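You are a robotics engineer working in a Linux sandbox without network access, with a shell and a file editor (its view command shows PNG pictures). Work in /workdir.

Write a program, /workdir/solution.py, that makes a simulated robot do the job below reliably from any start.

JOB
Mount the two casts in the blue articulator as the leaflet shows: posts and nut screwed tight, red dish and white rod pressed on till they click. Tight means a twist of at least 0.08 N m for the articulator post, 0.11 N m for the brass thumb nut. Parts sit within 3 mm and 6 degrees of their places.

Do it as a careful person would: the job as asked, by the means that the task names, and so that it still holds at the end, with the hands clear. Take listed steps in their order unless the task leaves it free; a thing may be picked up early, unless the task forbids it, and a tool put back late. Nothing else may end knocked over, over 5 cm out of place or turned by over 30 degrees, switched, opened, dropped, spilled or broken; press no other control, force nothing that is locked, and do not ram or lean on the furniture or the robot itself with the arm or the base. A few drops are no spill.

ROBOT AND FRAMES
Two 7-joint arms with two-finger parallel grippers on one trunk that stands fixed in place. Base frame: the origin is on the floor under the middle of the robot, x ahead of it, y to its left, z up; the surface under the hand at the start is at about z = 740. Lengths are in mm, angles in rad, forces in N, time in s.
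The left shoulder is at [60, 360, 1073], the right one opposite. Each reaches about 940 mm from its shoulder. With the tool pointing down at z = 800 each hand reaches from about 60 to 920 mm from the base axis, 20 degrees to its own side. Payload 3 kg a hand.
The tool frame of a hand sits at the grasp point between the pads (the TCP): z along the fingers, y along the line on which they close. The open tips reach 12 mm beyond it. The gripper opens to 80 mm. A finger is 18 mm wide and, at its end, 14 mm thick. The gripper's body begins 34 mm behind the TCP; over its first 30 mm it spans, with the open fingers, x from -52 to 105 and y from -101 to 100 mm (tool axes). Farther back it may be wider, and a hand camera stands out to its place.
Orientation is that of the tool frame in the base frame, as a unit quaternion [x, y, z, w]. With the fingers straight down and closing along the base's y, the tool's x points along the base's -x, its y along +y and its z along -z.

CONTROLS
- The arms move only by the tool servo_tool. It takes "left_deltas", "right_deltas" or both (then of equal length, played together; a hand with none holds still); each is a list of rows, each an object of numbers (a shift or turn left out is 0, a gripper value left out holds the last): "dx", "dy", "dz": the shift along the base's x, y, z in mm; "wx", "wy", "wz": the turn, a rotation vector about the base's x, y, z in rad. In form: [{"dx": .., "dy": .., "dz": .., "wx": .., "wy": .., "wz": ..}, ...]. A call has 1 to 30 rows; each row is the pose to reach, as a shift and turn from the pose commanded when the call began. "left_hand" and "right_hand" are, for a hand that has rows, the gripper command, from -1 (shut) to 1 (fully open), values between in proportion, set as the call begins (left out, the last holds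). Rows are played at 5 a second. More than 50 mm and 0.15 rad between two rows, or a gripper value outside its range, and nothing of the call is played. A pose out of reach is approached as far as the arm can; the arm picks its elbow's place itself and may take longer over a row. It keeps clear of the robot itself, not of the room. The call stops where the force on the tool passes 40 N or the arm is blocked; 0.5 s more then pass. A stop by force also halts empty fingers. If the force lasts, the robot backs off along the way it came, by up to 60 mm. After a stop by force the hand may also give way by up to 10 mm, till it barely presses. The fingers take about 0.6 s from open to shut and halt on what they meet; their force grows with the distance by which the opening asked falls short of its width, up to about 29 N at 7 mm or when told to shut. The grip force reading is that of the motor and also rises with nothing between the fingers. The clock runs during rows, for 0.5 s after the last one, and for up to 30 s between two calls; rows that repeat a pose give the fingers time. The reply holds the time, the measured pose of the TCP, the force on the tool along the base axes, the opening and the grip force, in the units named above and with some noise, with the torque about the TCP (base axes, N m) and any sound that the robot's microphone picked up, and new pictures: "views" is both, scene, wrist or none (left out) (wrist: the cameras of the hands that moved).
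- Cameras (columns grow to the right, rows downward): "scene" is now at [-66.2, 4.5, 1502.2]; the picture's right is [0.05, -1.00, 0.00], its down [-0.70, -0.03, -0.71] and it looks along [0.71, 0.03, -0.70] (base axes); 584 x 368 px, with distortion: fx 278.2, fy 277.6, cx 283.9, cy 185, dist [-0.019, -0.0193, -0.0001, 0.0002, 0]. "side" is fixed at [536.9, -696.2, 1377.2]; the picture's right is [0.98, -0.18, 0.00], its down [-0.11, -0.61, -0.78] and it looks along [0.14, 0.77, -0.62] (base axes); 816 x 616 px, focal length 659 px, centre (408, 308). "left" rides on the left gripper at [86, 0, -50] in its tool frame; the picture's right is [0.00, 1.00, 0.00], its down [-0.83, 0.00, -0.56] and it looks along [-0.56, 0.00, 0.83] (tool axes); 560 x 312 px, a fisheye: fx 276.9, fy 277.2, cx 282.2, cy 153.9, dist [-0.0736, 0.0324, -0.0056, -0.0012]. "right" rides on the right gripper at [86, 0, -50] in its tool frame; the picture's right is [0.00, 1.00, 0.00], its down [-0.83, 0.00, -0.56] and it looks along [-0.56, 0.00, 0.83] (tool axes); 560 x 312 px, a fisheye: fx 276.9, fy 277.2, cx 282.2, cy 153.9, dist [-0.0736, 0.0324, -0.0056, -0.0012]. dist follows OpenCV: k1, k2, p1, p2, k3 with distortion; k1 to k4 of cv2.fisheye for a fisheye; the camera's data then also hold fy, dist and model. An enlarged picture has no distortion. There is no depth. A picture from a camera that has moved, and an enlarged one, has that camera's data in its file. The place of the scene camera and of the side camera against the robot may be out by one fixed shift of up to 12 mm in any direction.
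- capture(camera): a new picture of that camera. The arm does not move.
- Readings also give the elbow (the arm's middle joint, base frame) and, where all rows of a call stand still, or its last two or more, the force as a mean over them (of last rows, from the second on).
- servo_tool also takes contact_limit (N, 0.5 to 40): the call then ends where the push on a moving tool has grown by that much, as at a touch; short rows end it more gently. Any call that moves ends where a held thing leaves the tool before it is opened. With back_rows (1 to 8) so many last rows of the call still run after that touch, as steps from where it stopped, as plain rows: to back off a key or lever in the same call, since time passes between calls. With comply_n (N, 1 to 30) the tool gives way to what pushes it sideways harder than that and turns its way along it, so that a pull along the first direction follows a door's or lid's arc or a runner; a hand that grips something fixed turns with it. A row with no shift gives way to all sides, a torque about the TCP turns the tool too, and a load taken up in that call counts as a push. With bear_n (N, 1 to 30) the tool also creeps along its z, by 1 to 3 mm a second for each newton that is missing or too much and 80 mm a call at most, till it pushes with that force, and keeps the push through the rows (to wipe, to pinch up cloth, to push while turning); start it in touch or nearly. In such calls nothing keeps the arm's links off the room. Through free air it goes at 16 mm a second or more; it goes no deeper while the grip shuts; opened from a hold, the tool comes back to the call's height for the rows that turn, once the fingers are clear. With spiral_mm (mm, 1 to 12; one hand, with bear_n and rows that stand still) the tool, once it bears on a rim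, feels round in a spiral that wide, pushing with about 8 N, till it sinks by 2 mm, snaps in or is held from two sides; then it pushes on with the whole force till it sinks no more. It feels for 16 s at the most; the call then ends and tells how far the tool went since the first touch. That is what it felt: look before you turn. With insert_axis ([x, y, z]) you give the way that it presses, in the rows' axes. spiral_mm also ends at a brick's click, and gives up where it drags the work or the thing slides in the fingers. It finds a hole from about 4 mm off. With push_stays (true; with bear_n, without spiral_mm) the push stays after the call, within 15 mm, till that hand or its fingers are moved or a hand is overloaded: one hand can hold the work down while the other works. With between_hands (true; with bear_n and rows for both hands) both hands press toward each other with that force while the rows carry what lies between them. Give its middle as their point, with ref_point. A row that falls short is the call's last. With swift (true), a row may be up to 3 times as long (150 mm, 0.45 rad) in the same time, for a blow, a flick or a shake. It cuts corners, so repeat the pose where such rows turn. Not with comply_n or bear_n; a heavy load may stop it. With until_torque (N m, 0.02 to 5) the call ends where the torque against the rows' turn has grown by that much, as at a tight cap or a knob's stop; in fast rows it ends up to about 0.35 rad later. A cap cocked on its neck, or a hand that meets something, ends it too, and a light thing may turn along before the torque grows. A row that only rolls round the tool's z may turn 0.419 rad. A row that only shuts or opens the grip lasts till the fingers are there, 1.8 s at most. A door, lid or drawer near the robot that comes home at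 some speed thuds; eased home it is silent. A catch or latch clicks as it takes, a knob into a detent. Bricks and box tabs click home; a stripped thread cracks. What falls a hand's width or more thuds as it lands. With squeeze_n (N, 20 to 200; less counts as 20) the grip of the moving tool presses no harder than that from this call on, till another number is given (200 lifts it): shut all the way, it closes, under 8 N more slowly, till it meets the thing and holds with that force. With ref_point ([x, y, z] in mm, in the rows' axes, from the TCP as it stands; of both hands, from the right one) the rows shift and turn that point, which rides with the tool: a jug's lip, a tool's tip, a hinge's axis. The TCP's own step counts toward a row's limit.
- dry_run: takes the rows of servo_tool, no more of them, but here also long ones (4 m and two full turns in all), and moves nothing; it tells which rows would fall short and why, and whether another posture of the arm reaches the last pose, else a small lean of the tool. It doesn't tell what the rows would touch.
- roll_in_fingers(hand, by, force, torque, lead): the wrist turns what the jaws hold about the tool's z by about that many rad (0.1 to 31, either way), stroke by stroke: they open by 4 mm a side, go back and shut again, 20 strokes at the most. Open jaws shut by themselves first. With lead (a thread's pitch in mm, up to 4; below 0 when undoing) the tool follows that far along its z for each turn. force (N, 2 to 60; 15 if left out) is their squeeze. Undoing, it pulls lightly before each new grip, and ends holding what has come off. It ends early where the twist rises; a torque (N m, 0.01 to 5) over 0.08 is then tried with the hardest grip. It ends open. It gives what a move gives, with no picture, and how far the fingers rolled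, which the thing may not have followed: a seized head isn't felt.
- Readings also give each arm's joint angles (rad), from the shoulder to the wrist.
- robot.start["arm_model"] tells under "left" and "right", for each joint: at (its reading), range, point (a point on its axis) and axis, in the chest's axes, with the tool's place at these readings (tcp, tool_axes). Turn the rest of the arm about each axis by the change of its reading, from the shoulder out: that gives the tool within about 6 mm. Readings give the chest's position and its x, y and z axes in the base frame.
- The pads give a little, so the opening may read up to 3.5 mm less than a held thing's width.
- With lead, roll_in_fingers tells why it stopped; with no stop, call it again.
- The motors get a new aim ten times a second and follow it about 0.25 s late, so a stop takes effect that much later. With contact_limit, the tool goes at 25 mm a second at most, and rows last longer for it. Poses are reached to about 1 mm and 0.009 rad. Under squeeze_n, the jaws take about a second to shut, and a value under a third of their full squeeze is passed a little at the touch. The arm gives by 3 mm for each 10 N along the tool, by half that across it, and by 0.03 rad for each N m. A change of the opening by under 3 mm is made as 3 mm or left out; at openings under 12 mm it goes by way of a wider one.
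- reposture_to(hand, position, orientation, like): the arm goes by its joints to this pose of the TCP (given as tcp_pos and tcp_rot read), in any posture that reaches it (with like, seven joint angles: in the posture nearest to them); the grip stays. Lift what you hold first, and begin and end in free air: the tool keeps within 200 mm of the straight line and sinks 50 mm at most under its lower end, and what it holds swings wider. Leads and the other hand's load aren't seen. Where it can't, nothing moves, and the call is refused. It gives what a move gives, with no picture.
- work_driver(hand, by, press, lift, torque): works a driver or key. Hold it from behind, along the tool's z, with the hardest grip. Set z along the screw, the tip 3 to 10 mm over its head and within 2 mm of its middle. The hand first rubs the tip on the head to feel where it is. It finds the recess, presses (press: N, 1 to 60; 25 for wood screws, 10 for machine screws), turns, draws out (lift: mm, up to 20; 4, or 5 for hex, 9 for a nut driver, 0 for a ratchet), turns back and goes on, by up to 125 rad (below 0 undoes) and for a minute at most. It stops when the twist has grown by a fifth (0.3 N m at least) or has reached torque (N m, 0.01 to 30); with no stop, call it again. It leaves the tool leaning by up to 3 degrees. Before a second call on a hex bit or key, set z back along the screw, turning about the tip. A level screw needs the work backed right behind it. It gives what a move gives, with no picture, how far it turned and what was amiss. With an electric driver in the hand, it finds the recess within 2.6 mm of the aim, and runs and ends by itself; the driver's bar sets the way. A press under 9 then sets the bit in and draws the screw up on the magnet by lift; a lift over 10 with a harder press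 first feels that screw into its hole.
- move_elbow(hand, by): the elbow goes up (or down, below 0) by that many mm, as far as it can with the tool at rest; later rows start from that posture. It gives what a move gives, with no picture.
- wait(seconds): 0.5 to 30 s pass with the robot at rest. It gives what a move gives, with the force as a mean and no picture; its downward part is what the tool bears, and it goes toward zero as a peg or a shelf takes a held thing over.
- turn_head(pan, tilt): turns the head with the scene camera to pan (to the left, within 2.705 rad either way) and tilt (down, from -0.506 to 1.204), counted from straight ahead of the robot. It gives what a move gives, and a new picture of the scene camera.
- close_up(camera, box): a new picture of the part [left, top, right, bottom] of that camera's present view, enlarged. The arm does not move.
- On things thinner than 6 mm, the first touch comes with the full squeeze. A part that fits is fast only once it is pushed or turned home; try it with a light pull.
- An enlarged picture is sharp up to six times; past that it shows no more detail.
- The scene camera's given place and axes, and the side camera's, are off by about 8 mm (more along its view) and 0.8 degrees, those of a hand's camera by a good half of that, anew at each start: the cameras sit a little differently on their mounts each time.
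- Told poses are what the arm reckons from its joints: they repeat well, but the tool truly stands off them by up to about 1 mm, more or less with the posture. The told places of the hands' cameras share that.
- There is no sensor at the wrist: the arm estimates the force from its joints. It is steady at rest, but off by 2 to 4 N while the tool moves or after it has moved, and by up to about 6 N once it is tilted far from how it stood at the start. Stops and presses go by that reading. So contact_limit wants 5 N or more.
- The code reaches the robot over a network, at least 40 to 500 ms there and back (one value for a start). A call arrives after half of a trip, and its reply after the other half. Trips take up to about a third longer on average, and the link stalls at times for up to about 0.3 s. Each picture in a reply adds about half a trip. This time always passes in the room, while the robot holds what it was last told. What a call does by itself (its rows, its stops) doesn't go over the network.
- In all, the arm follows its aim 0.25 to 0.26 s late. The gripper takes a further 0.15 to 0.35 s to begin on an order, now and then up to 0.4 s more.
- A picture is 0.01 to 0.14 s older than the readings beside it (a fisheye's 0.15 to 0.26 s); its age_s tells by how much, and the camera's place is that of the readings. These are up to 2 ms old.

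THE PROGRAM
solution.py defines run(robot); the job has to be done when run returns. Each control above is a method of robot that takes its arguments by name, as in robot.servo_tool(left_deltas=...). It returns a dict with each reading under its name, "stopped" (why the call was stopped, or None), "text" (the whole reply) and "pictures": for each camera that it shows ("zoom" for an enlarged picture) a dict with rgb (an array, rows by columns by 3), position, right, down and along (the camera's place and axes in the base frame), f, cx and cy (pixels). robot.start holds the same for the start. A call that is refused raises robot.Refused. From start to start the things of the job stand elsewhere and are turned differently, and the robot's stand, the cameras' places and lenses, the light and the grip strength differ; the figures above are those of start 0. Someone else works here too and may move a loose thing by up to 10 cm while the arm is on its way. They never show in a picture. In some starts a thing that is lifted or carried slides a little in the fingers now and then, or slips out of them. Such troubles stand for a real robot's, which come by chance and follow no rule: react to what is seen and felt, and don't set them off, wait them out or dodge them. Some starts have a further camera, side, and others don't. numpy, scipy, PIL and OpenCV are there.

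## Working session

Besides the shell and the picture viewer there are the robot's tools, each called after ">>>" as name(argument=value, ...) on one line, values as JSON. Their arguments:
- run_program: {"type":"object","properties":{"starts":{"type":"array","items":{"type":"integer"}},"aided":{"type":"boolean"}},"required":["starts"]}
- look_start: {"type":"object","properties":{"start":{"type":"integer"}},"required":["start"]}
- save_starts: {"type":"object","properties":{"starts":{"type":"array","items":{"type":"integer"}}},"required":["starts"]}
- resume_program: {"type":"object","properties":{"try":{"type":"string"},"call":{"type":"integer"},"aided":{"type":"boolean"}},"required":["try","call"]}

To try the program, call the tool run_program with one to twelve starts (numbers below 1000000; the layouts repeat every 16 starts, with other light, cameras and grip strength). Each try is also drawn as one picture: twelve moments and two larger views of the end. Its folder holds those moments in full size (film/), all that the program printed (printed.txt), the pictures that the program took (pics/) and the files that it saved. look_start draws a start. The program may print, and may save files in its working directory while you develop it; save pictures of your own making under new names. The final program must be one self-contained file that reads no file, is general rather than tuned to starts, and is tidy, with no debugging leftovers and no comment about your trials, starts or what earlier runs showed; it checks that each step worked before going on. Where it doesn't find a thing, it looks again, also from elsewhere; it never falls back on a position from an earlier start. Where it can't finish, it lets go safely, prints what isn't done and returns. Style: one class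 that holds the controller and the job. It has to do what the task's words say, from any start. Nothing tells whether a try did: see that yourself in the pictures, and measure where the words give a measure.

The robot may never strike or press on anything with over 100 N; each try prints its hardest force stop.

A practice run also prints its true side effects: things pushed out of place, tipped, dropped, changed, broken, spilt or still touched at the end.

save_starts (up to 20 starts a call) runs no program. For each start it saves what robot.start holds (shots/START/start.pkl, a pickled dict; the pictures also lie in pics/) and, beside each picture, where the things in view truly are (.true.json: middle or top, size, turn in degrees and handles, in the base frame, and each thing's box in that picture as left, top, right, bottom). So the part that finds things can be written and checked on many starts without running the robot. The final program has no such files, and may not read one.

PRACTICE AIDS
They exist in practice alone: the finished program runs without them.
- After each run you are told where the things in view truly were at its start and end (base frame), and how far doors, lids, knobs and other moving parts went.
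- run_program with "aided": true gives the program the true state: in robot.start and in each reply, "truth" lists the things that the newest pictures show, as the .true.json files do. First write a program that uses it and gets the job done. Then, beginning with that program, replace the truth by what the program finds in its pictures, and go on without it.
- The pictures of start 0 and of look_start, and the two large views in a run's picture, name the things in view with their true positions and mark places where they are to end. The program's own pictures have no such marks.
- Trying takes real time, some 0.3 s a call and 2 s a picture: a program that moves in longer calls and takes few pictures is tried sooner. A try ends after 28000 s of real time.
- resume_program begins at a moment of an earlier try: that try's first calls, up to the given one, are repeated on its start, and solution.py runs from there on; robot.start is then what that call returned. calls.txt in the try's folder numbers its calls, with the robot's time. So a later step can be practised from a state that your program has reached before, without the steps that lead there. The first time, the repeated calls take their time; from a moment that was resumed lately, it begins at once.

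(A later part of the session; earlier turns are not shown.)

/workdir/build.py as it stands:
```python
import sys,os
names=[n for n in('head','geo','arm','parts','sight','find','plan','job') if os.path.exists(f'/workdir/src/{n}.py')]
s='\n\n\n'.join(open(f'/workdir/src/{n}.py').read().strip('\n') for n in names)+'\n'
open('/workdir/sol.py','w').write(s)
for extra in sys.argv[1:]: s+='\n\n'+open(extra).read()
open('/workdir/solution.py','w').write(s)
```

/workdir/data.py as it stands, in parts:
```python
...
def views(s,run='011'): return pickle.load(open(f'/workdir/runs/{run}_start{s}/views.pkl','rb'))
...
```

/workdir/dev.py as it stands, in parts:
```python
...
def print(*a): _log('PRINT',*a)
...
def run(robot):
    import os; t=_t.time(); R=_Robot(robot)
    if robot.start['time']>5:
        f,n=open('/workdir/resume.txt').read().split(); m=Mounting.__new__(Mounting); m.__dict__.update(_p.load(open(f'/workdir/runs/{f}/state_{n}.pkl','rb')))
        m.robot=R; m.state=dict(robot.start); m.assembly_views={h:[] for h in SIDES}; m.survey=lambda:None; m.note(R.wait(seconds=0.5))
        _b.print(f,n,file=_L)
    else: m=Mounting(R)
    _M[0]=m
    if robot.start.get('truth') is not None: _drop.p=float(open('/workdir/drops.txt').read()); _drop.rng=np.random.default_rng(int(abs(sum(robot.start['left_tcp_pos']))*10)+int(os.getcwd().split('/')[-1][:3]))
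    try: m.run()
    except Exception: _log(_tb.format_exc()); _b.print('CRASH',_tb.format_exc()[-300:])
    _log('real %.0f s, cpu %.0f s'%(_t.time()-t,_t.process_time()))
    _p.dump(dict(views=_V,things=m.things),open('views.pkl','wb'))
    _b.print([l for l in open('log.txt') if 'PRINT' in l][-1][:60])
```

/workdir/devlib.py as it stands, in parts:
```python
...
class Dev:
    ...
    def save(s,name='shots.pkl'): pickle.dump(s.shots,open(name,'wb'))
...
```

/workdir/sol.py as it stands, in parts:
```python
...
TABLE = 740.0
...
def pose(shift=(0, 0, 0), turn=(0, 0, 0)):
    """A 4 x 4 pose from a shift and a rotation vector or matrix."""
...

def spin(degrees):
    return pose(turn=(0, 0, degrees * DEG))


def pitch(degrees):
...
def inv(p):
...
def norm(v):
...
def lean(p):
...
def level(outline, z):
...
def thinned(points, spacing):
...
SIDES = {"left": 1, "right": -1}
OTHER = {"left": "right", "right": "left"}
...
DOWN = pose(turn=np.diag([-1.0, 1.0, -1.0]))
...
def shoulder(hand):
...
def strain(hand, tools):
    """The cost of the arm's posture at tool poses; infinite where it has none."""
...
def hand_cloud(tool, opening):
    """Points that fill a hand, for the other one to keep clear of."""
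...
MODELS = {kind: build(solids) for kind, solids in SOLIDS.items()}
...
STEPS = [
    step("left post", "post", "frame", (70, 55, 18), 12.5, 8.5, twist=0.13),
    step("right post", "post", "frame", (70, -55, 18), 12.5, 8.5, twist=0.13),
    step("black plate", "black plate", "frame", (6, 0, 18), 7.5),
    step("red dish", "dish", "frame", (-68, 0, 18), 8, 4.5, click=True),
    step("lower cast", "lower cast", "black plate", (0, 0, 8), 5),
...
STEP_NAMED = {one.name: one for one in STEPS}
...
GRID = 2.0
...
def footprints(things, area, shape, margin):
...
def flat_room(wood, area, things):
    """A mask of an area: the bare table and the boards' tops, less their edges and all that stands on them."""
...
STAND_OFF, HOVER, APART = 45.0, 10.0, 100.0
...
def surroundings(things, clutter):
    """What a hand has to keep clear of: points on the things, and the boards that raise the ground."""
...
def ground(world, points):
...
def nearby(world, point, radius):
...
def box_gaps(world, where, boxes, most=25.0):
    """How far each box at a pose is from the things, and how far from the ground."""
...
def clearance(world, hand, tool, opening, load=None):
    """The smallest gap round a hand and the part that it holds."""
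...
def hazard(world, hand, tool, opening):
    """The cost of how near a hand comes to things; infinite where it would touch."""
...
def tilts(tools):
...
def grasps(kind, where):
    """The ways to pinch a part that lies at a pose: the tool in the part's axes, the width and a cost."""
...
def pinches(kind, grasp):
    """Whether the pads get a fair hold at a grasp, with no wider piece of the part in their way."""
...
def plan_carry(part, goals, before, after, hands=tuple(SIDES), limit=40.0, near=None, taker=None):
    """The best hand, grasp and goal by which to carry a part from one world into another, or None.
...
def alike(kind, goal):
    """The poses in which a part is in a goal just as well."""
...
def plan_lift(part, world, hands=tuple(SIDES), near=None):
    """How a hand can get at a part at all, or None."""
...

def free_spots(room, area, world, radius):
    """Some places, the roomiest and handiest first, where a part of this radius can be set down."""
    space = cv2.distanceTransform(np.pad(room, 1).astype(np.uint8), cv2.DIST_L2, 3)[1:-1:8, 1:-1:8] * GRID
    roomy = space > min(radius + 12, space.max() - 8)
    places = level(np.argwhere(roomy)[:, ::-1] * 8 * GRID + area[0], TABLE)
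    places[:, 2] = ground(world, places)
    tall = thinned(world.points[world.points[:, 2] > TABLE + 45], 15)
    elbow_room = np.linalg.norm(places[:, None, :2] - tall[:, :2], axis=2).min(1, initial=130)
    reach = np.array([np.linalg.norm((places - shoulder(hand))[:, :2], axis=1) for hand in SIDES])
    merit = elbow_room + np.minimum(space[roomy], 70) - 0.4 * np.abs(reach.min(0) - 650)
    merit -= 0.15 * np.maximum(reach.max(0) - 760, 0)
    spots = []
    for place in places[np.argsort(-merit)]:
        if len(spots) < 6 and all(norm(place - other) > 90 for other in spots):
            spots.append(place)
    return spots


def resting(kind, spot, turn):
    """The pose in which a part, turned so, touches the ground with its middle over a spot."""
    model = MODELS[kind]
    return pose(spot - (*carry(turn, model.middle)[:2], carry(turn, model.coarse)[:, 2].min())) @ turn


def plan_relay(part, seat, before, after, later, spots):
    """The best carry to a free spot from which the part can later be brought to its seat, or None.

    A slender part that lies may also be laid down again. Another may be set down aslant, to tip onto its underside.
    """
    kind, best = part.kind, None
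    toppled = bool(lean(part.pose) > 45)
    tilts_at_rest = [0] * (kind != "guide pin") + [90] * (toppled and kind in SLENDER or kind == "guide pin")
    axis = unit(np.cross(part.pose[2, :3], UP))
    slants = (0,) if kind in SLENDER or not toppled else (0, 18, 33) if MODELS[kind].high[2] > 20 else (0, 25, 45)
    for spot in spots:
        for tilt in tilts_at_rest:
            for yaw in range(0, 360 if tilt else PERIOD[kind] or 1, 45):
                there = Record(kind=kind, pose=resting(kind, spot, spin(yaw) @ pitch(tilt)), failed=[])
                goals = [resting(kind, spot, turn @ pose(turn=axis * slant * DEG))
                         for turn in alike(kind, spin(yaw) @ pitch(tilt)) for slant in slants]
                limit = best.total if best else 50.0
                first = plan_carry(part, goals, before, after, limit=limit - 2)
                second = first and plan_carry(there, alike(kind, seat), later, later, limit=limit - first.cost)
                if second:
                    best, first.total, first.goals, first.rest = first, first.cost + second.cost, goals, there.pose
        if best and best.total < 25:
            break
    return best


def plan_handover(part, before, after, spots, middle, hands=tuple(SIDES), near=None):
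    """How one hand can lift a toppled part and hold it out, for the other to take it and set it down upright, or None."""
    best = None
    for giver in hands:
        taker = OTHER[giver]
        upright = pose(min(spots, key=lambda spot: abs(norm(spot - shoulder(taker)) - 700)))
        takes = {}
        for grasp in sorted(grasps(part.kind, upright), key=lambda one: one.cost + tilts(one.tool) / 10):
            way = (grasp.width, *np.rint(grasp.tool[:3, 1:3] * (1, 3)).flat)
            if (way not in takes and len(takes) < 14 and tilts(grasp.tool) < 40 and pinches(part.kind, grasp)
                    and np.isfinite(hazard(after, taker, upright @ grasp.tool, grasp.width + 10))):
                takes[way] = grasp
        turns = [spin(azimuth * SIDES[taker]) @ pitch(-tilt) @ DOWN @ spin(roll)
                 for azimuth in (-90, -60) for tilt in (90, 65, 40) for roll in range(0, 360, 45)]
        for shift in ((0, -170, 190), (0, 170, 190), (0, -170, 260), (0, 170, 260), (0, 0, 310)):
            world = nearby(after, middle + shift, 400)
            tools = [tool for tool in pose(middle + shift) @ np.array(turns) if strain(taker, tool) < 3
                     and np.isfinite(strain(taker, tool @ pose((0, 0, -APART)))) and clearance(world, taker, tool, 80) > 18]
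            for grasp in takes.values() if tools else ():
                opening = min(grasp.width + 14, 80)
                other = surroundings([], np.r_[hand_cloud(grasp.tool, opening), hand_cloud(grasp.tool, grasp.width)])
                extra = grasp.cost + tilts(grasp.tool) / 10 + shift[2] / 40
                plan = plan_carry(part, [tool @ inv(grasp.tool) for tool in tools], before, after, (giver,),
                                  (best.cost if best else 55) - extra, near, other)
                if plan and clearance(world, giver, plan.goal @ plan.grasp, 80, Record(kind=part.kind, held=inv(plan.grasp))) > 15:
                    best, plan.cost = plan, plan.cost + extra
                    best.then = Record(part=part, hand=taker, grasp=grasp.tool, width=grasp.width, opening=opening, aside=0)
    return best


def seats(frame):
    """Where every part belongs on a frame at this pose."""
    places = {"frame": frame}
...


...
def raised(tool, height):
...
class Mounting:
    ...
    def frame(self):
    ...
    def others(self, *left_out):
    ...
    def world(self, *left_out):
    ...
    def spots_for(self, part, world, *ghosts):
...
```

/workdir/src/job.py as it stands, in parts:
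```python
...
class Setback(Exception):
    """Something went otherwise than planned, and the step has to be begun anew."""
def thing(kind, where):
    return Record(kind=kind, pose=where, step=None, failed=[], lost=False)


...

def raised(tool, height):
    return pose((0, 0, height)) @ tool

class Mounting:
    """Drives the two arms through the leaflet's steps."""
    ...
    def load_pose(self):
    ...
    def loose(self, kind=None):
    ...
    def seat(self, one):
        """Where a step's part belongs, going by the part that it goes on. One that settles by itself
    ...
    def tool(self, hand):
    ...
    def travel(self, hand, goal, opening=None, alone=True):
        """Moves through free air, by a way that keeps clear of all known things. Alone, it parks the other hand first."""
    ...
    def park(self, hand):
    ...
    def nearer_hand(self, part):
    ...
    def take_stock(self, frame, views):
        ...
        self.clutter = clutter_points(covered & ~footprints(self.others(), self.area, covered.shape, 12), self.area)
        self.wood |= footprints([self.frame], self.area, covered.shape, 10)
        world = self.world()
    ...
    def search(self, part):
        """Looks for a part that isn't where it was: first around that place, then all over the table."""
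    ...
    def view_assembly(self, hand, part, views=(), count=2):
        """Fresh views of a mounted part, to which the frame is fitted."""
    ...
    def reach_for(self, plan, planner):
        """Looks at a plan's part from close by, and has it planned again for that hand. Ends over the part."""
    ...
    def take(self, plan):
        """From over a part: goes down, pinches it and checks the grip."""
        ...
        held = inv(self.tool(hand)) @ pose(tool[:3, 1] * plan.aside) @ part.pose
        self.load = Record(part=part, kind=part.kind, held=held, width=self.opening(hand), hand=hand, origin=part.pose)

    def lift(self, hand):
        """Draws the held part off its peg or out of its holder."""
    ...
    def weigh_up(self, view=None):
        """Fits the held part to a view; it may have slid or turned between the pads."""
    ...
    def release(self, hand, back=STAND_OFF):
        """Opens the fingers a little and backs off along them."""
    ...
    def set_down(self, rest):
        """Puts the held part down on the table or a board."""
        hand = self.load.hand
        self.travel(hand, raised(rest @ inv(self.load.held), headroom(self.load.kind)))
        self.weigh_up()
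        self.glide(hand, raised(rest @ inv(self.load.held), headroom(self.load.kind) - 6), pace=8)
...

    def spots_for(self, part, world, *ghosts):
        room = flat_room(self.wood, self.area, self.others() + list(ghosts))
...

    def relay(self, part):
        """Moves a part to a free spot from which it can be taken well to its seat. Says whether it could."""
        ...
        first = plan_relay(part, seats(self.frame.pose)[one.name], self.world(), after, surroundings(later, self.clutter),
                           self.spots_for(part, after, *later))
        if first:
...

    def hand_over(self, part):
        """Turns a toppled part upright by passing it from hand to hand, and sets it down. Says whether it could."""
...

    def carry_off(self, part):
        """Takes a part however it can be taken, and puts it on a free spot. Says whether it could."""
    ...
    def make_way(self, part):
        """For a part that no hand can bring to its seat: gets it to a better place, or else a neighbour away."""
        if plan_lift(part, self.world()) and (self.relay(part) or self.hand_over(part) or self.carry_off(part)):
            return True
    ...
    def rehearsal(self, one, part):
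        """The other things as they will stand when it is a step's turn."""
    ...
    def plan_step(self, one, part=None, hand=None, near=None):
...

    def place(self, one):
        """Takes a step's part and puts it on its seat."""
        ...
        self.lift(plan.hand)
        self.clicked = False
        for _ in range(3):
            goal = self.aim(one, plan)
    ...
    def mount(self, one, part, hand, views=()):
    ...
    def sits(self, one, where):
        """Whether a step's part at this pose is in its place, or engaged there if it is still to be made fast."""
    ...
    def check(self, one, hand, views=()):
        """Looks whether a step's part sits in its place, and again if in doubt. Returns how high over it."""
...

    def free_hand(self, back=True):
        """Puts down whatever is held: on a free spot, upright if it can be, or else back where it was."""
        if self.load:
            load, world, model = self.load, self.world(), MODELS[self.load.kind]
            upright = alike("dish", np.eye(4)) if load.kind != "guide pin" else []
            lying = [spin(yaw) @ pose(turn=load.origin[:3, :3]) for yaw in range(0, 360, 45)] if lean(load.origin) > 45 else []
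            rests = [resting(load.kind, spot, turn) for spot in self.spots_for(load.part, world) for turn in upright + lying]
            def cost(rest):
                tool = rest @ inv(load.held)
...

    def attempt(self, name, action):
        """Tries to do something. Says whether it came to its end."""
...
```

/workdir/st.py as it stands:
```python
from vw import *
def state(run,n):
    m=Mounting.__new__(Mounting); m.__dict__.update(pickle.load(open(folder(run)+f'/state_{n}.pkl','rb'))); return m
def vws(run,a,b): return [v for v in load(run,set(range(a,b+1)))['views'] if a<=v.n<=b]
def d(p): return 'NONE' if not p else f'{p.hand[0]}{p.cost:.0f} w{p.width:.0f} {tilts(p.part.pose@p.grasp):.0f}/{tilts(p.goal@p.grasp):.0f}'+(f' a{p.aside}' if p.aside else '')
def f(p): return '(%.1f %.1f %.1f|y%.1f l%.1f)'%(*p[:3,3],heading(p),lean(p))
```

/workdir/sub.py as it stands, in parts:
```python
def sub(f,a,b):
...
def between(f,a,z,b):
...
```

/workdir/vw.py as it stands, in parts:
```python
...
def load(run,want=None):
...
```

View /workdir/runs/018_start8/film.png

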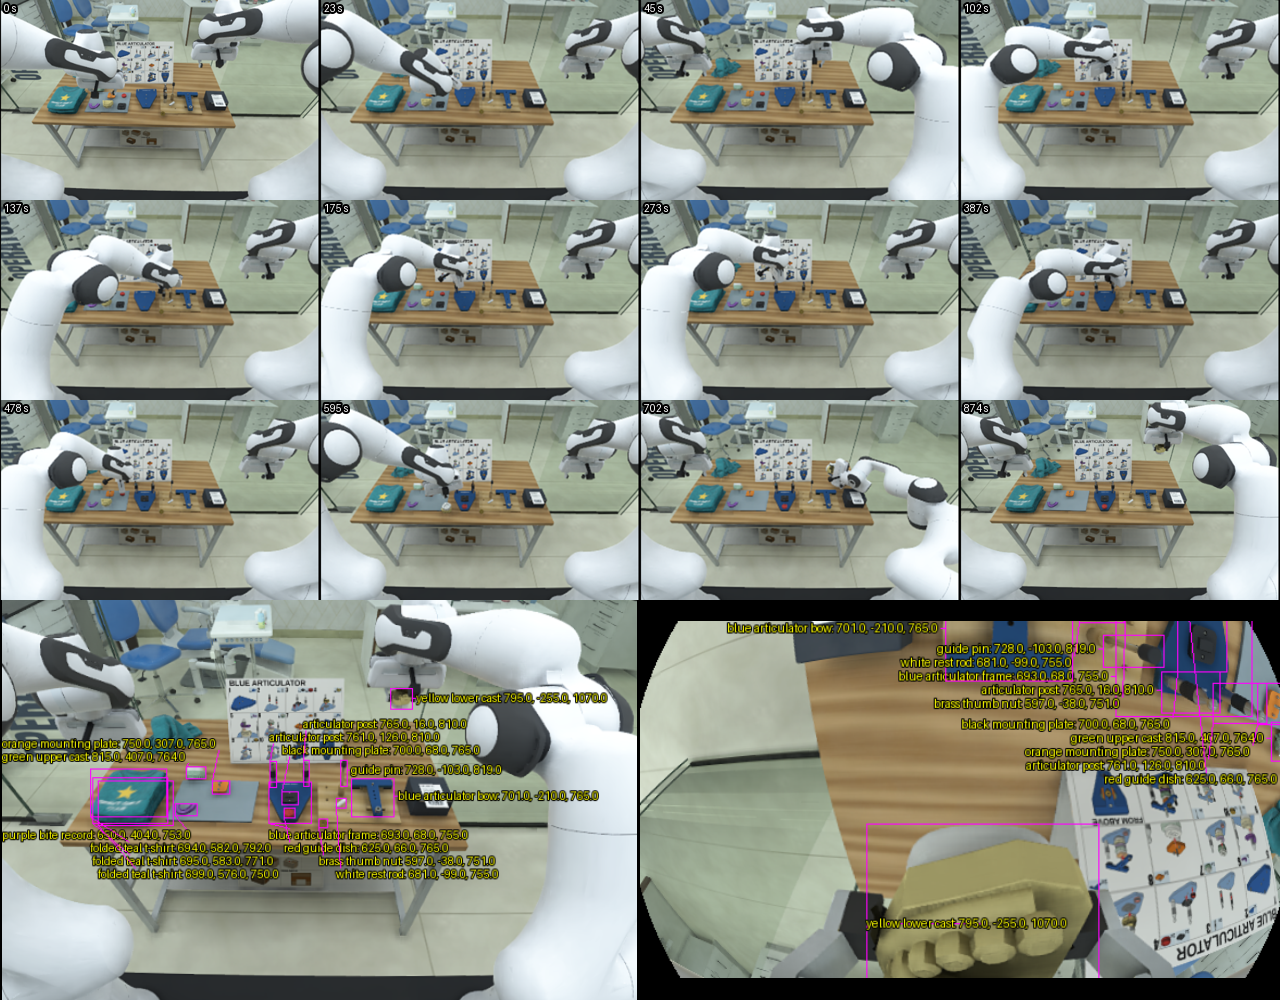

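```bash
cd /workdir; cat src/arm.py; sed -n '/def bare_table/,$p' src/find.py
```

```text
# ---------------------------------------------------------------- the robot's build

SIDES = {"left": 1, "right": -1}
OTHER = {"left": "right", "right": "left"}
SHOULDER = np.array([60.0, 360.0, 1073.0])
UPPER_ARM, FOREARM, WRIST_OFFSET, WRIST_TO_TCP, FOREARM_DIP = 326.6, 392.8, 88.0, 207.0, 12.1 * DEG
STRETCH = 700.0
EASY_JOINTS = [0.0, 0.3, 0.0, 1.9, 0.0, 0.9, 0.0]
DOWN = pose(turn=np.diag([-1.0, 1.0, -1.0]))
CAMERA = pose((86.2, 0, -50.4)) @ pitch(-34.2) @ spin(90)


def shoulder(hand):
    return SHOULDER * (1, SIDES[hand], 1)


def posture(hand, tools):
    """For tool poses: the wrist's place from the shoulder, its bend, and the hand's roll from mid-range."""
    axis = tools[..., :3, 2]
    flange = tools[..., :3, 3] - WRIST_TO_TCP * axis - shoulder(hand)
    level_out = np.cross(axis, unit(np.cross(UP, flange)))
    out = unit(level_out)
    for _ in range(3):
        wrist = flange - WRIST_OFFSET * out
        span = np.linalg.norm(wrist, axis=-1, keepdims=True)
        dip = np.arccos(np.clip((span ** 2 + FOREARM ** 2 - UPPER_ARM ** 2) / (2 * span * FOREARM), -1, 1)) + FOREARM_DIP
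        line = wrist / span
        forearm = line * np.cos(dip) - unit(UP - line * line[..., 2:]) * np.sin(dip)
        across = forearm - axis * dot(forearm, axis)[..., None]
        out = unit(across + level_out * np.maximum(0.35 - dot(across, level_out), 0)[..., None])
    bend = np.arctan2(dot(across, out), dot(forearm, axis)) / DEG
    ahead = -tools[..., :3, 0]
    roll = np.arctan2(dot(np.cross(ahead, out), axis), dot(ahead, out)) / DEG
    return wrist, bend, wrap(roll + 45 * SIDES[hand])


def strain(hand, tools):
    """The cost of the arm's posture at tool poses; infinite where it has none."""
    wrist, bend, roll = posture(hand, tools)
    span = np.linalg.norm(wrist, axis=-1)
    cost = (np.maximum(span - 650, 0) / 25) ** 2 + (np.maximum(480 - span, 0) / 40) ** 2
    cost = cost + (np.maximum(np.abs(roll) - 100, 0) / 40) ** 2 + (np.maximum(np.abs(bend - 65) - 60, 0) / 15) ** 2
    return np.where((span < STRETCH + 5) & (span > 380) & (np.abs(roll) < 152) & (np.abs(bend - 65) < 85), cost, np.inf)


def within_reach(hand, tool):
    """The tool pose, drawn toward the shoulder as far as it is out of easy reach."""
    for _ in range(3):
        excess = max(norm(posture(hand, tool)[0]) - STRETCH + 15, 0)
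        tool = pose(unit((shoulder(hand) - tool[:3, 3]) * (1, 1, 0)) * excess) @ tool
    return tool


def stations(hand, start, goal, pace):
    """Tool poses from start to goal, turning the way round that the hand's roll allows."""
    ends = []
    for tool in (start, goal):
        tilt = swing(-UP, tool[:3, 2])
        arm = tool[:3, 3] - shoulder(hand)
        rough = np.arctan2(arm[1], arm[0]) / DEG + posture(hand, tool)[2] - 45 * SIDES[hand]
        yaw = rough + wrap(heading(pose(turn=-tilt) @ tool @ DOWN) - rough)
        ends.append(np.r_[tool[:3, 3], tilt[:2], yaw * DEG])
    way = ends[1] - ends[0]
    count = int(max(norm(way[:3]) / pace, norm(way[3:]) / 0.09)) + 1
    mixed = ends[0] + way * np.arange(1, count + 1)[:, None] / count
    return [pose(m[:3], (m[3], m[4], 0)) @ spin(m[5] / DEG) @ DOWN for m in mixed]


def hand_boxes(opening):
    """Boxes (low corner, high corner) that hold the hand and all it passes through as it moves along its z."""
    half = opening / 2
    finger = np.array([[(-9, half, -34), (9, half + wide, tip)] for wide, tip in ((15, 12), (21, -8), (26, -21))])
    body = [[(back, -wide, -250), (front, wide, end)] for back, front, wide, end in (
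        (-22, 22, 102.5, -32.5), (-26, 26, 102.5, -68), (-32, 32, 55, -58), (-54, 0, 19, -45),
        (75, 111, 16, -47), (0, 80, 12, -65), (-36, 36, 89, -102), (-47, 47, 40, -100))]
    return np.r_[finger, np.sort(finger * (1, -1, 1), axis=1), body]


def hand_cloud(tool, opening):
    """Points that fill a hand, for the other one to keep clear of."""
    grids = [np.meshgrid(*(np.linspace(a, b, int((b - a) / (5 if n < 6 else 14)) + 2) for a, b in box.T))
             for n, box in enumerate(np.maximum(hand_boxes(opening), -170))]
    return carry(tool, np.concatenate([np.stack(grid, -1).reshape(-1, 3) for grid in grids]))


def finger_solids():
    """The finger on the tool's +y side, with its pad at y = 0."""
    sections = ((-34, 11, 26), (-10, 5, 17), (-7, 0, 15), (10, 0, 14.5))
    return [(np.array([level(oblong(18, far - near, 0, 0, (near + far) / 2), z) for z, near, far in sections]), "black")]


def finger_lines(opening):
    """Samples (place, direction) of the crisp edges of both fingers, in the tool's axes."""
    ends = np.array([[(9.15, 9.49, -4.35), (9.15, 9.49, 6.65)], [(9.15, 14.43, -4.35), (9.15, 14.43, 6.65)],
                     [(9.15, 2, 9.52), (9.15, 8.5, 9.52)], [(-7.45, 2, -6.13), (-7.45, 7, -6.13)],
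                     [(-6, 8.06, -6.13), (8, 8.06, -6.13)]]) + (0, opening / 2, 0)
    ends = np.r_[ends, ends * (1, -1, 1)]
    way = ends[:, 1:] - ends[:, :1]
    places = ends[:, :1] + way * np.linspace(0, 1, 10)[:, None]
    return places.reshape(-1, 3), np.repeat(unit(way[:, 0]), 10, axis=0)


FINGER = build(finger_solids(), cell=1.0)
PALM = build([(prism(oblong(44, 202), -100, -34), "white")], spacing=6, cell=2.0)
def bare_table(views, area):
    """Masks of an area: where some view shows bare wood, and where something else stands on the table."""
    tint, cover = np.moveaxis(plan_views(views, ("wood",), TABLE, area).max(0), -1, 0)
    wood = cv2.medianBlur((tint > 0.4).astype(np.uint8), 5)
    table = np.zeros_like(wood)
    cv2.fillConvexPoly(table, cv2.convexHull(cv2.findNonZero(wood)), 1)
    return wood > 0, (table > wood) & (cover > 0.9)


def cells_of(points, area, mask):
    """The indices of points in a mask of an area."""
    cells = np.rint((points[:, :2] - area[0]) / GRID).astype(int)
    return tuple(np.clip(cells[:, ::-1], 0, np.array(mask.shape) - 1).T)


def footprints(things, area, shape, margin):
    mask = np.zeros(shape, np.uint8)
    for thing in things:
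        cells = (carry(thing.pose, MODELS[thing.kind].coarse)[:, :2] - area[0]) / GRID
        cv2.fillConvexPoly(mask, cv2.convexHull(np.rint(cells).astype(np.int32)), 1)
    return cv2.distanceTransform(1 - mask, cv2.DIST_L2, 3) * GRID <= margin


def flat_room(wood, area, things):
    """A mask of an area: the bare table and the boards' tops, less their edges and all that stands on them."""
    boards = [thing for thing in things if thing.kind in BOARDS]
    rims = footprints(boards, area, wood.shape, 6)
    room = wood & ~rims | ndimage.binary_erosion(rims, iterations=6)
    for board in boards:
        points = MODELS[board.kind].coarse
        room[cells_of(carry(board.pose, points[points[:, 2] > 9]), area, room)] = False
    return room & ~footprints([thing for thing in things if thing.kind not in BOARDS], area, wood.shape, 4)


def clutter_points(mask, area):
    """Points that stand for things of unknown shape, wherever a mask of an area shows any of some size."""
    mask = cv2.morphologyEx(mask.astype(np.uint8), cv2.MORPH_OPEN, np.ones((9, 9), np.uint8))
    places = np.argwhere(mask[::5, ::5])[:, ::-1] * 5 * GRID + area[0]
    return np.concatenate([level(places, TABLE + z) for z in (25, 75)])
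```

```bash
cd /workdir && cat > t26.py <<'E'
from st import *
m=state('17:8',182)
part=[t for t in m.things if t.kind=='lower cast'][0]
part.pose=pose((612.6,174.7,782.5))@pose(turn=np.array([0,0,0.]))@spin(20)@pitch(180); part.lost=False
T=pickle.load(open('runs/018_start8/views.pkl','rb'))
for v in T['views']:
    if 'lower cast' in v.drawn: print(v.n,f(v.drawn['lower cast']))
part.pose=[v.drawn['lower cast'] for v in T['views'] if 'lower cast' in v.drawn][1]
after=m.world(part); sp=m.spots_for(part,after); print(np.round(sp))
p=plan_handover(part,m.world(),after,sp,m.frame.pose[:3,3]); print(d(p),p.then.hand,tilts(p.then.grasp),p.then.width)
held=inv(p.then.grasp); model=MODELS['lower cast']
for spot in sp:
  for turn in alike('dish',np.eye(4))[::3]:
    rest=resting('lower cast',spot,turn); tool=rest@inv(held)
    print(np.round(spot),'%.1f %.1f %.0f'%(strain('right',tool),hazard(after,'right',tool,67),tilts(tool)),box_gaps(after,raised(rest,4),np.array([(model.low,model.high)]))[0][0].round(1))
E
python t26.py
```

```text
10 (612.6 174.7 782.5|y-179.3 l179.7)
13 (613.3 175.3 782.9|y-138.9 l179.9)
21 (693.2 260.4 932.3|y90.4 l90.5)
[[ 882. -242.  740.]
 [ 898. -338.  740.]
 [ 914.  462.  740.]]
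l18 w67 22/68 right 0.0 57
[ 882. -242.  740.] inf 0.1 0 25.0
[ 882. -242.  740.] inf 0.1 0 25.0
[ 882. -242.  740.] inf 0.1 0 25.0
[ 882. -242.  740.] inf 0.1 0 25.0
[ 898. -338.  740.] inf 0.1 0 25.0
[ 898. -338.  740.] inf 0.1 0 25.0
[ 898. -338.  740.] inf 0.1 0 25.0
[ 898. -338.  740.] inf 0.1 0 25.0
[914. 462. 740.] inf 0.1 0 25.0
[914. 462. 740.] inf 0.1 0 25.0
[914. 462. 740.] inf 0.1 0 25.0
[914. 462. 740.] inf 0.1 0 25.0
```

```bash
cd /workdir && cat > t27.py <<'E'
from st import *
ims=[]
for run,n in (('17:8',182),('17:4',396),('17:10',293),('17:5',457)):
    m=state(run,n)
    wood=m.wood|footprints(m.others(),m.area,m.wood.shape,10)
    room=flat_room(wood,m.area,m.others())
    im=np.dstack([m.wood*90+room*160,m.wood*90+room*100,m.wood*90]).astype(np.uint8)
    for h in SIDES: cv2.circle(im,tuple(int(v) for v in (shoulder(h)[:2]-m.area[0])/GRID),int(785/GRID),(255,255,0),1)
    ims.append(np.rot90(im[::-1],1)[:, ::1])
    print(m.area,GRID)
from PIL import Image
Image.fromarray(np.concatenate([np.concatenate(ims[:2],1),np.concatenate(ims[2:],1)],0)).save('m.png')
print({k:(round(v.radius),v.low.round(),v.high.round()) for k,v in MODELS.items()})
E
python t27.py
```

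```text
[[ 433.54442012 -530.07560953]
 [ 993.54442012  669.92439047]] 2.0
[[ 436.90473798 -673.6166129 ]
 [ 996.90473798  526.3833871 ]] 2.0
[[ 449.40795883 -519.43232811]
 [1009.40795883  680.56767189]] 2.0
[[ 450.73749878 -619.47871719]
 [1010.73749878  580.52128281]] 2.0
{'frame': (116, array([-90., -72.,   4.]), array([90., 72., 30.])), 'post': (55, array([-11., -11.,   0.]), array([ 11.,  11., 105.])), 'black plate': (37, array([-26., -26.,   0.]), array([26., 26., 13.])), 'dish': (24, array([-16., -16.,   0.]), array([16., 16., 13.])), 'lower cast': (49, array([-31., -34.,   0.]), array([26., 34., 43.])), 'bite record': (42, array([-33., -36.,   0.]), array([11., 36., 10.])), 'upper cast': (49, array([-31., -34.,   0.]), array([26., 34., 43.])), 'orange plate': (41, array([-26., -26.,   0.]), array([26., 26., 34.])), 'bow': (111, array([-90., -70.,   0.]), array([79., 70., 34.])), 'nut': (20, array([-14., -14.,   0.]), array([14., 14., 14.])), 'rod': (24, array([-7., -7.,  0.]), array([ 7.,  7., 44.])), 'guide pin': (71, array([-8., -8.,  0.]), array([  8.,   8., 141.])), 'cast board': (165, array([ -95., -135.,    0.]), array([ 95., 135.,   8.])), 'parts board': (163, array([ -95., -130.,    0.]), array([ 95., 130.,  50.]))}
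```

View /workdir/m.png

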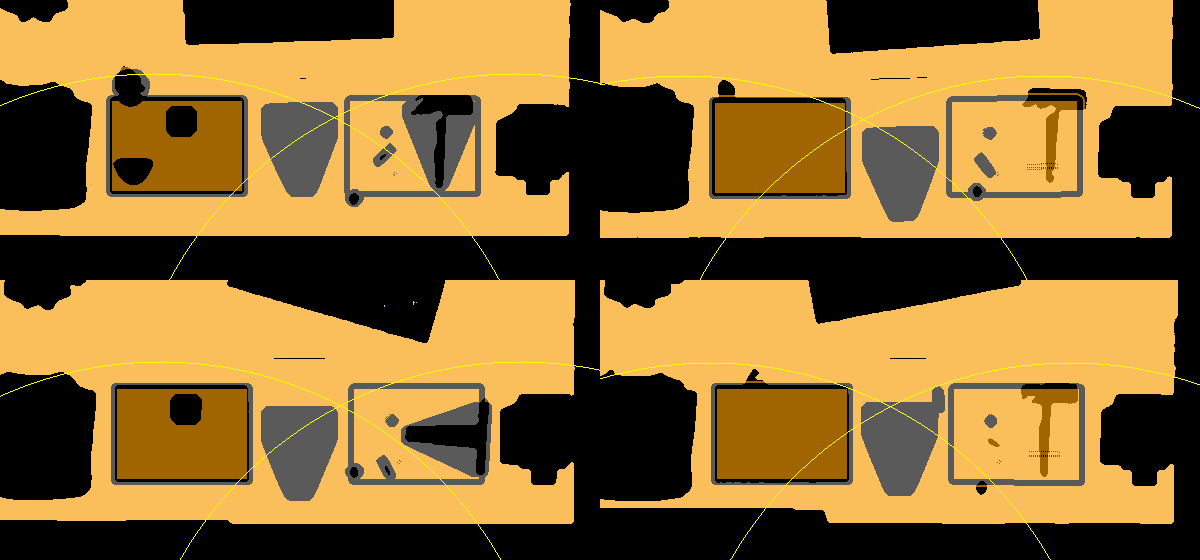

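```bash
cd /workdir && cat t24.py; sed -n '/^GRIPS/,$p' src/parts.py | head -90; cat sub.py
```

```text
from t22 import *
m.at_work=set(); rng=np.random.default_rng(int(sys.argv[1]))
m.things=[t for t in m.things if t.kind!='black plate' or not setattr(t,'pose',pose((651,222,748)))]
for kind,turn in (('dish',90),('nut',90),('lower cast',80),('upper cast',100),('bite record',70),('post',90),('guide pin',90),('rod',90),('black plate',180),('dish',180)):
  line=f'{kind} {turn}:'
  for rep in range(3):
    p=(m.loose(kind) or [m.mounted['left post']])[0]; old=p.pose; one=[s for s in STEPS if s.kind==kind][0]; W=m.world(p)
    while 1:
        sp=np.r_[rng.uniform(640,800),rng.uniform(-120,280),0]; sp[2]=ground(W,sp)
        p.pose=resting(kind,sp,spin(rng.uniform(0,360))@pitch(turn)@spin(rng.integers(4)*90))
        if box_gaps(W,raised(p.pose,6),np.array([(MODELS[kind].low,MODELS[kind].high)]))[0][0]>3: break
    t=time.time(); later=m.rehearsal(one,p); after=surroundings(m.others(p),m.clutter); S=seats(m.frame.pose)[one.name]; L=surroundings(later,m.clutter)
    h=plan_carry(p,alike(kind,S),m.world(),L); how='direct'
    if not h and not plan_lift(p,m.world()):
        table=ndimage.binary_erosion(m.wood|footprints(m.others(),m.area,m.wood.shape,14),iterations=8); s=plan_shove(p,m.world(),after,table,m.area)
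        how='STUCK' if not s else f'shove{(s.end-s.start)[:2,3].round()} t{tilts(s.start):.0f} '+str(bool(plan_lift(Record(kind=kind,failed=[],pose=s.end@inv(s.start)@p.pose),after)))
    elif not h:
        h=plan_relay(p,S,m.world(),after,L,m.spots_for(p,after)); how='relay'
        if not h: h=plan_handover(p,m.world(),after,m.spots_for(p,after),m.frame.pose[:3,3]); how='hand'
    line+=f' | {sp[:2].round()} {how} {d(h)} %.0fs'%(time.time()-t); p.pose=old
  print(line,flush=True)
GRIPS = {
    "frame": grip((-68, 0, 23.3), [90], 6),
    "post": grip((0, 0, 74), AROUND, 21) + grip((0, 0, 56), AROUND, 21.6, 1) + grip((0, 0, 25), AROUND, 20, 8),
    "black plate": plate_grips(5),
    "dish": grip((0, 0, 7), AROUND, 32) + end_grip(13, 6),
    "lower cast": base_grips(22, 0) + plaster_grips(7, 5),
    "bite record": [one for angle in (0, 0.45, -0.45, 0.72, -0.72, 1.0, -1.0) for one in arch_grip(angle)],
    "upper cast": plaster_grips(35, 0) + base_grips(21, 6),
    "orange plate": plate_grips(10.3) + grip((0, 0, 29), range(0, 180, 30), 6, 8),
    "bow": [one for x in (26, 36, 14, 2, -10, -40) for one in grip((x, 0, 18), [0], 36.3 + x / 11.6, abs(x - 26) / 4)]
           + grip((64, 32, 18), [90], 30, 10) + grip((64, -32, 18), [90], 30, 10),
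    "nut": grip((0, 0, 8.6), AROUND, 27.2) + end_grip(14, 6),
    "rod": [one for z in (29, 35, 22, 9) for one in grip((0, 0, z), AROUND, 14, abs(z - 29) / 15)] + end_grip(44, 2),
    "guide pin": grip((0, 0, 131), AROUND, 16) + grip((0, 0, 100), AROUND, 8, 4) + grip((0, 0, 65), AROUND, 8, 10),
}


def step(name, kind, base, place, depth, proud=2.5, twist=0.0, click=False):
    """A part's place in the axes of its base, how deep it goes on there, how far it may stand proud
    once it has engaged, and how it is made fast."""
    return Record(name=name, kind=kind, base=base, place=pose(place), depth=depth, proud=proud, twist=twist, click=click)


STEPS = [
    step("left post", "post", "frame", (70, 55, 18), 12.5, 8.5, twist=0.13),
    step("right post", "post", "frame", (70, -55, 18), 12.5, 8.5, twist=0.13),
    step("black plate", "black plate", "frame", (6, 0, 18), 7.5),
    step("red dish", "dish", "frame", (-68, 0, 18), 8, 4.5, click=True),
    step("lower cast", "lower cast", "black plate", (0, 0, 8), 5),
    step("bite record", "bite record", "lower cast", (0, 0, 39.3), 4),
    step("upper cast", "upper cast", "bite record", (0, 0, 6.2), 4),
    step("orange plate", "orange plate", "upper cast", (0, 0, 38), 5.5),
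    step("bow", "bow", "orange plate", (0, 0, 1.3), 22),
    step("nut", "nut", "bow", (0, 0, 22), 11, 8.8, twist=0.17),
    step("white rod", "rod", "bow", (48, 0, 22), 10, 6, click=True),
    step("guide pin", "guide pin", "bow", (-74, 0, -82.8), 116.8, 108),
]
STEP_NAMED = {one.name: one for one in STEPS}
def sub(f,a,b):
    f='/workdir/'+(f if '.' in f else f'src/{f}.py'); s=open(f).read(); assert s.count(a)>=1,(f,a); open(f,'w').write(s.replace(a,b,1))
def between(f,a,z,b):
    f='/workdir/'+(f if '.' in f else f'src/{f}.py'); s=open(f).read(); i=s.index(a); j=s.index(z,i) if z else len(s); open(f,'w').write(s[:i]+b+s[j:])
```

```bash
cd /workdir && cat > e.py <<'E'
from sub import *
between('plan','def free_spots','def resting','''def free_spots(room, area, world, kind, hands):
    """Some places within reach of the hands, the roomiest and handiest first, where a part can be set down."""
    space = cv2.distanceTransform(np.pad(room, 1).astype(np.uint8), cv2.DIST_L2, 3)[1:-1:6, 1:-1:6].ravel() * GRID
    places = level(np.argwhere(np.ones_like(room[::6, ::6]))[:, ::-1] * 6 * GRID + area[0], TABLE)
    reach = np.array([np.linalg.norm((places - shoulder(hand))[:, :2], axis=1) for hand in hands])
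    space[reach.min(0) > 770] = 0
    roomy = space > min((MODELS[kind].high - MODELS[kind].low).max() / 2 + 10, 0.8 * space.max())
    places, space, reach = places[roomy], space[roomy], reach[:, roomy]
    places[:, 2] = ground(world, places)
    tall = thinned(world.points[world.points[:, 2] > TABLE + 45], 15)
    elbow_room = np.linalg.norm(places[:, None, :2] - tall[:, :2], axis=2).min(1, initial=130)
    merit = elbow_room + 2 * np.minimum(space, 70) - 0.4 * np.abs(reach.min(0) - 650) - 0.15 * np.maximum(reach.max(0) - 760, 0)
    spots = []
    for place in places[np.argsort(-merit)]:
        if len(spots) < 6 and all(norm(place - other) > 70 for other in spots):
            spots.append(place)
    return spots


''')
sub('plan','def plan_relay(','''def plan_rest(load, tool, world, spots, places):
    """The best pose in which to put a held part down: in one of some places, or else on a free spot,
    upright, as it lay, or as it hangs with the tool straight down."""
    model = MODELS[load.kind]
    ways = [pose(turn=way[:3, :3]) for way in (np.eye(4), load.origin, DOWN @ load.held)]
    rests = [resting(load.kind, spot, spin(yaw) @ way) for spot in spots for way in ways for yaw in range(0, 360, 30)]

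    def cost(rest, askew):
        there = rest @ inv(load.held)
        crowded = box_gaps(world, raised(rest, 4), np.array([(model.low, model.high)]))[0][0] < 1.5
        tried = any(norm(rest[:3, 3] - other[:3, 3]) < 60 for other in load.tried)
        return (strain(load.hand, there) + min(hazard(world, load.hand, there, load.width + 10), 60 + 3 * tilts(there))
                + tilts(there) / 10 + askew / 5 + 20 * crowded + 40 * tried + norm(there[:3, 3] - tool[:3, 3]) / 100)

    costs = [cost(rest, 2 * abs(lean(rest) - 90) if load.kind == "guide pin" else lean(rest)) for rest in rests]
    costs += [cost(place, lean(place) - 25) for place in places]
    return (rests + places)[np.argmin(costs)]


def plan_relay(''')
between('plan','def plan_handover','def seats','''def plan_handover(part, goals, before, after, hands=tuple(SIDES), near=None):
    """How one hand can lift a toppled part and hold it out, for the other to take it to a goal, or None."""
    best, middle = None, np.r_[goals[0][:2, 3], TABLE]
    at_goal = nearby(after, middle, 300)
    for giver in hands:
        taker, takes = OTHER[giver], {}
        for grasp in sorted(grasps(part.kind, goals[0]), key=lambda one: one.cost + tilts(one.tool) / 10):
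            way = (grasp.width, *np.rint(grasp.tool[:3, 1:3] * (1, 3)).flat)
            if way not in takes and len(takes) < 14 and tilts(grasp.tool) < 50 and pinches(part.kind, grasp):
                costs = [strain(taker, goal @ grasp.tool) for goal in goals]
                costs = [cost + hazard(at_goal, taker, goal @ grasp.tool, grasp.width + 9) if cost < 20 else np.inf
                         for cost, goal in zip(costs, goals)]
                if min(costs) < 25:
                    takes[way] = Record(part=part, hand=taker, grasp=grasp.tool, width=grasp.width, aside=0,
                                        opening=min(grasp.width + 14, 80), goal=goals[np.argmin(costs)],
                                        cost=grasp.cost + tilts(grasp.tool) / 10 + min(costs))
        turns = [spin(azimuth * SIDES[taker]) @ pitch(-tilt) @ DOWN @ spin(roll)
                 for azimuth in (-90, -60) for tilt in (90, 65, 40) for roll in range(0, 360, 45)]
        for shift in ((0, -170, 190), (0, 170, 190), (0, -170, 260), (0, 170, 260), (0, 0, 310)):
            world = nearby(after, middle + shift, 400)
            tools = [tool for tool in pose(middle + shift) @ np.array(turns) if strain(taker, tool) < 3
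                     and np.isfinite(strain(taker, tool @ pose((0, 0, -APART)))) and clearance(world, taker, tool, 80) > 18]
            for then in takes.values() if tools else ():
                other = surroundings([], np.r_[hand_cloud(then.grasp, then.opening), hand_cloud(then.grasp, then.width)])
                extra = then.cost + shift[2] / 40
                plan = plan_carry(part, [tool @ inv(then.grasp) for tool in tools], before, after, (giver,),
                                  (best.cost if best else 65) - extra, near, other)
                if plan and clearance(world, giver, plan.goal @ plan.grasp, 80, Record(kind=part.kind, held=inv(plan.grasp))) > 15:
                    best, plan.cost, plan.then = plan, plan.cost + extra, then
    return best


''')
# job
sub('job','step=None, failed=[], lost=False)','step=None, failed=[], passed=0, lost=False)')
s=open('src/job.py').read(); i=s.index('def raised'); j=s.index('class Mounting'); r=s[i:j]; open('src/job.py','w').write(s[:i]+s[j:])
sub('geo','def spin',r+'def spin')
sub('job','''        self.wood |= footprints([self.frame], self.area, covered.shape, 10)''','''        self.wood |= footprints(self.others(), self.area, covered.shape, 10)''')
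sub('job','hand=hand, origin=part.pose)','hand=hand, origin=part.pose, tried=[])')
sub('job','''        hand = self.load.hand
        self.travel(hand, raised(rest @''','''        hand = self.load.hand
        self.load.tried.append(rest)
        self.travel(hand, raised(rest @''')
between('job','    def spots_for','    def relay','''    def spots_for(self, part, world, hands, ghosts=()):
        return free_spots(flat_room(self.wood, self.area, self.others(part) + list(ghosts)), self.area, world, part.kind, hands)

''')
sub('job','self.spots_for(part, after, *later))','self.spots_for(part, after, SIDES, later + [part]))')
between('job','    def hand_over','    def carry_off','''    def hand_over(self, one, part):
        """Turns a step's toppled part upright by passing it from hand to hand. Returns the taker's plan, or None."""
        def planner(hands, near=None):
            return plan_handover(part, alike(one.kind, self.seat(one)), self.world(), self.world(part), hands, near)

        plan = planner(tuple(SIDES)) if lean(part.pose) > 45 and part.passed < 3 else None
        if plan:
            plan = self.reach_for(plan, lambda hand, near: planner((hand,), near))
            self.take(plan)
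            part.passed += 1
            self.lift(plan.hand)
            self.travel(plan.hand, plan.goal @ inv(self.load.held))
            self.travel(plan.then.hand, plan.goal @ plan.then.grasp @ pose((0, 0, -APART)), plan.then.opening, alone=False)
            self.weigh_up()
            part.pose = self.load_pose()
            self.take(plan.then)
            self.release(plan.hand, APART)
            self.park(plan.hand)
            self.view_assembly(plan.then.hand, self.mounted[one.base])
        return plan and plan.then

''')
sub('job','(self.relay(part) or self.hand_over(part) or self.carry_off(part))','(self.relay(part) or self.carry_off(part))')
between('job','    def place(self, one):','        self.clicked = False\n        for _ in range(3):','''    def fetch(self, one):
        """Gets a step's part into a hand that can put it on its seat. Returns that hand's plan."""
        plan = self.plan_step(one)
        if not plan:
            for part in self.loose(one.kind):
                plan = plan or self.hand_over(one, part)
            if plan:
                return plan
            moved = any(self.make_way(part) for part in self.loose(one.kind))
            raise Setback("a part had to be moved first" if moved else "found no way to take it")
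        if not self.assembly_views[plan.hand]:
            if one.base == "frame":
                self.view_assembly(plan.hand, self.frame)
            else:
                self.check(STEP_NAMED[one.base], plan.hand)
        plan = self.reach_for(plan, lambda hand, near: self.plan_step(one, plan.part, hand, near))
        self.take(plan)
        self.lift(plan.hand)
        return plan

    def place(self, one):
        """Takes a step's part and puts it on its seat."""
        for part in self.loose():
            if part.lost:
                self.search(part)
        for part in self.loose(one.kind):
            if self.sits(one, part.pose):
                return self.mount(one, part, self.nearer_hand(part))
        plan = self.fetch(one)
''')
between('job','    def free_hand','    def attempt','''    def free_hand(self, back=True):
        """Puts down whatever is held: back where it was, or on a free spot."""
        if self.load:
            load, world = self.load, self.world()
            places = [load.origin] if back and load.origin[2, 3] < TABLE + 15 else []
            self.set_down(plan_rest(load, self.tool(load.hand), world, self.spots_for(load.part, world, [load.hand]), places))

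''')
sub('dev.py',"m.robot=R;","[t.__dict__.setdefault('passed',0) for t in m.things]; m.robot=R;")
sub('st.py',"; return m","; [t.__dict__.setdefault('passed',0) for t in m.things]; return m")
E
python e.py && python build.py dev.py && cat > t28.py <<'E'
from st import *
import time
run,n=sys.argv[1],int(sys.argv[2]); rng=np.random.default_rng(int(sys.argv[3]))
m=state(run,n); m.wood|=footprints(m.others(),m.area,m.wood.shape,10)
for t in m.things: t.lost=False
for kind,turn in (('lower cast',180),('lower cast',80),('upper cast',180),('upper cast',100),('bite record',180),('orange plate',150),('bow',180),('nut',180),('guide pin',90),('rod',90),('post',90),('black plate',180),('dish',180)):
  line=f'{kind} {turn}:'
  if not m.loose(kind): continue
  for rep in range(2):
    p=m.loose(kind)[0]; old=p.pose; one=[s for s in STEPS if s.kind==kind][0]
    keep=m.things; m.things=m.rehearsal(one,p)+[p]; W=m.world(p)
    for _ in range(300):
        sp=np.r_[rng.uniform(620,800),rng.uniform(-220,330),0]; sp[2]=ground(W,sp)
        p.pose=resting(kind,sp,spin(rng.uniform(0,360))@pitch(turn)@spin(rng.integers(4)*90))
        if box_gaps(W,raised(p.pose,6),np.array([(MODELS[kind].low,MODELS[kind].high)]))[0][0]>3: break
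    t=time.time(); S=seats(m.frame.pose)[one.name]
    h=plan_carry(p,alike(kind,S),m.world(),W); how='direct'
    if not h: h=plan_handover(p,alike(kind,S),m.world(),W); how='hand'
    if not h: h=plan_relay(p,S,m.world(),W,W,m.spots_for(p,W,SIDES,[p])); how='relay'
    if not h:
        h=plan_lift(p,m.world()); how='lift'
        if h:
            r=plan_rest(Record(kind=kind,held=inv(h.grasp),origin=p.pose,hand=h.hand,width=h.width,tried=[]),p.pose@h.grasp,W,m.spots_for(p,W,[h.hand]),[]); how+=f(r)
    line+=f' | {sp[:2].round()} {how} {d(h)} %.0fs'%(time.time()-t); p.pose=old; m.things=keep
  print(line,flush=True)
E
(timeout 550 python t28.py 17:8 47 1 > o1.txt 2>&1 &  timeout 550 python t28.py 17:10 $(ls runs/017_start10/state_* | sed 's/.*_//;s/.pkl//' | sort -n | sed -n 2p) 2 > o2.txt 2>&1; wait); cat o1.txt o2.txt
```

```text
lower cast 180: | [717. -39.] hand r21 w65 22/70 17s | [649. 313.] hand l22 w57 0/55 6s
lower cast 80: | [732. 207.] direct l13 w67 58/22 0s | [631. 133.] direct l18 w61 27/68 0s
upper cast 180: | [712. 194.] hand l22 w57 0/55 6s | [735. 223.] hand l23 w57 0/55 6s
upper cast 100: | [785. 235.] hand l36 w67 34/44 10s | [664. 203.] hand l27 w67 43/27 6s
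bite record 180: | [688. -46.] lift(567.4 37.8 750.0|y0.0 l180.0) l5 w18 0/0 26s | [666. 200.] lift(668.1 259.3 758.0|y90.0 l180.0) l3 w22 0/0 19s
orange plate 150: | [759. 215.] hand l19 w52 8/50 16s | [711. 212.] hand l20 w52 20/56 19s
bow 180: | [662. 243.] hand l27 w36 35/20 15s | [656. 324.] hand l27 w36 35/20 12s
nut 180: | [ 711. -211.] hand r20 w27 0/90 20s | [671. 192.] hand l25 w27 0/80 23s
guide pin 90: | [658. 278.] direct l11 w16 22/68 0s | [729. 223.] hand l19 w8 10/10 53s
rod 90: | [ 757. -205.] relay r2 w14 0/0 45s | [729. 254.] direct l10 w14 22/68 0s
post 90: | [ 629. -104.] direct l40 w20 26/68 0s | [634. -71.] direct l12 w21 44/46 0s
black plate 180: | [629. 235.] hand r20 w52 35/55 8s | [ 697. -153.] hand r20 w52 22/68 15s
dish 180: | [744. 238.] hand l19 w32 10/80 18s | [ 627. -170.] hand r19 w32 10/80 27s
lower cast 180: | [727. 201.] hand l19 w67 22/68 8s | [673. 290.] hand l19 w57 0/80 9s
lower cast 80: | [700. -45.] lift(590.4 4.0 767.9|y-12.4 l80.0) r13 w65 38/38 34s | [ 793. -187.] relay r15 w57 20/67 14s
upper cast 180: | [ 759. -185.] hand r21 w57 0/90 8s | [ 763. -191.] hand r23 w57 10/83 9s
upper cast 100: | [795. 113.] relay l23 w57 0/67 14s | [628. 265.] direct l25 w67 32/68 0s
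bite record 180: | [ 767. -155.] lift NONE 17s | [795. -73.] lift NONE 15s
orange plate 150: | [751. 280.] hand l16 w52 8/68 13s | [728. 324.] hand l15 w52 8/68 15s
bow 180: | [660. 271.] hand l24 w36 22/33 14s | [686. 270.] hand l24 w36 22/33 13s
nut 180: | [637. 181.] hand l22 w27 0/90 38s | [694. 209.] hand l21 w27 0/90 29s
guide pin 90: | [646. -53.] hand r25 w8 22/22 79s | [656. 222.] hand l25 w8 44/44 62s
rod 90: | [786. -79.] relay r12 w14 0/0 36s | [ 781. -108.] lift NONE 40s
post 90: | [783. -90.] lift NONE 22s | [776. -85.] lift NONE 32s
black plate 180: | [714. -41.] hand r20 w52 35/55 10s | [ 754. -206.] hand r24 w52 35/55 13s
```

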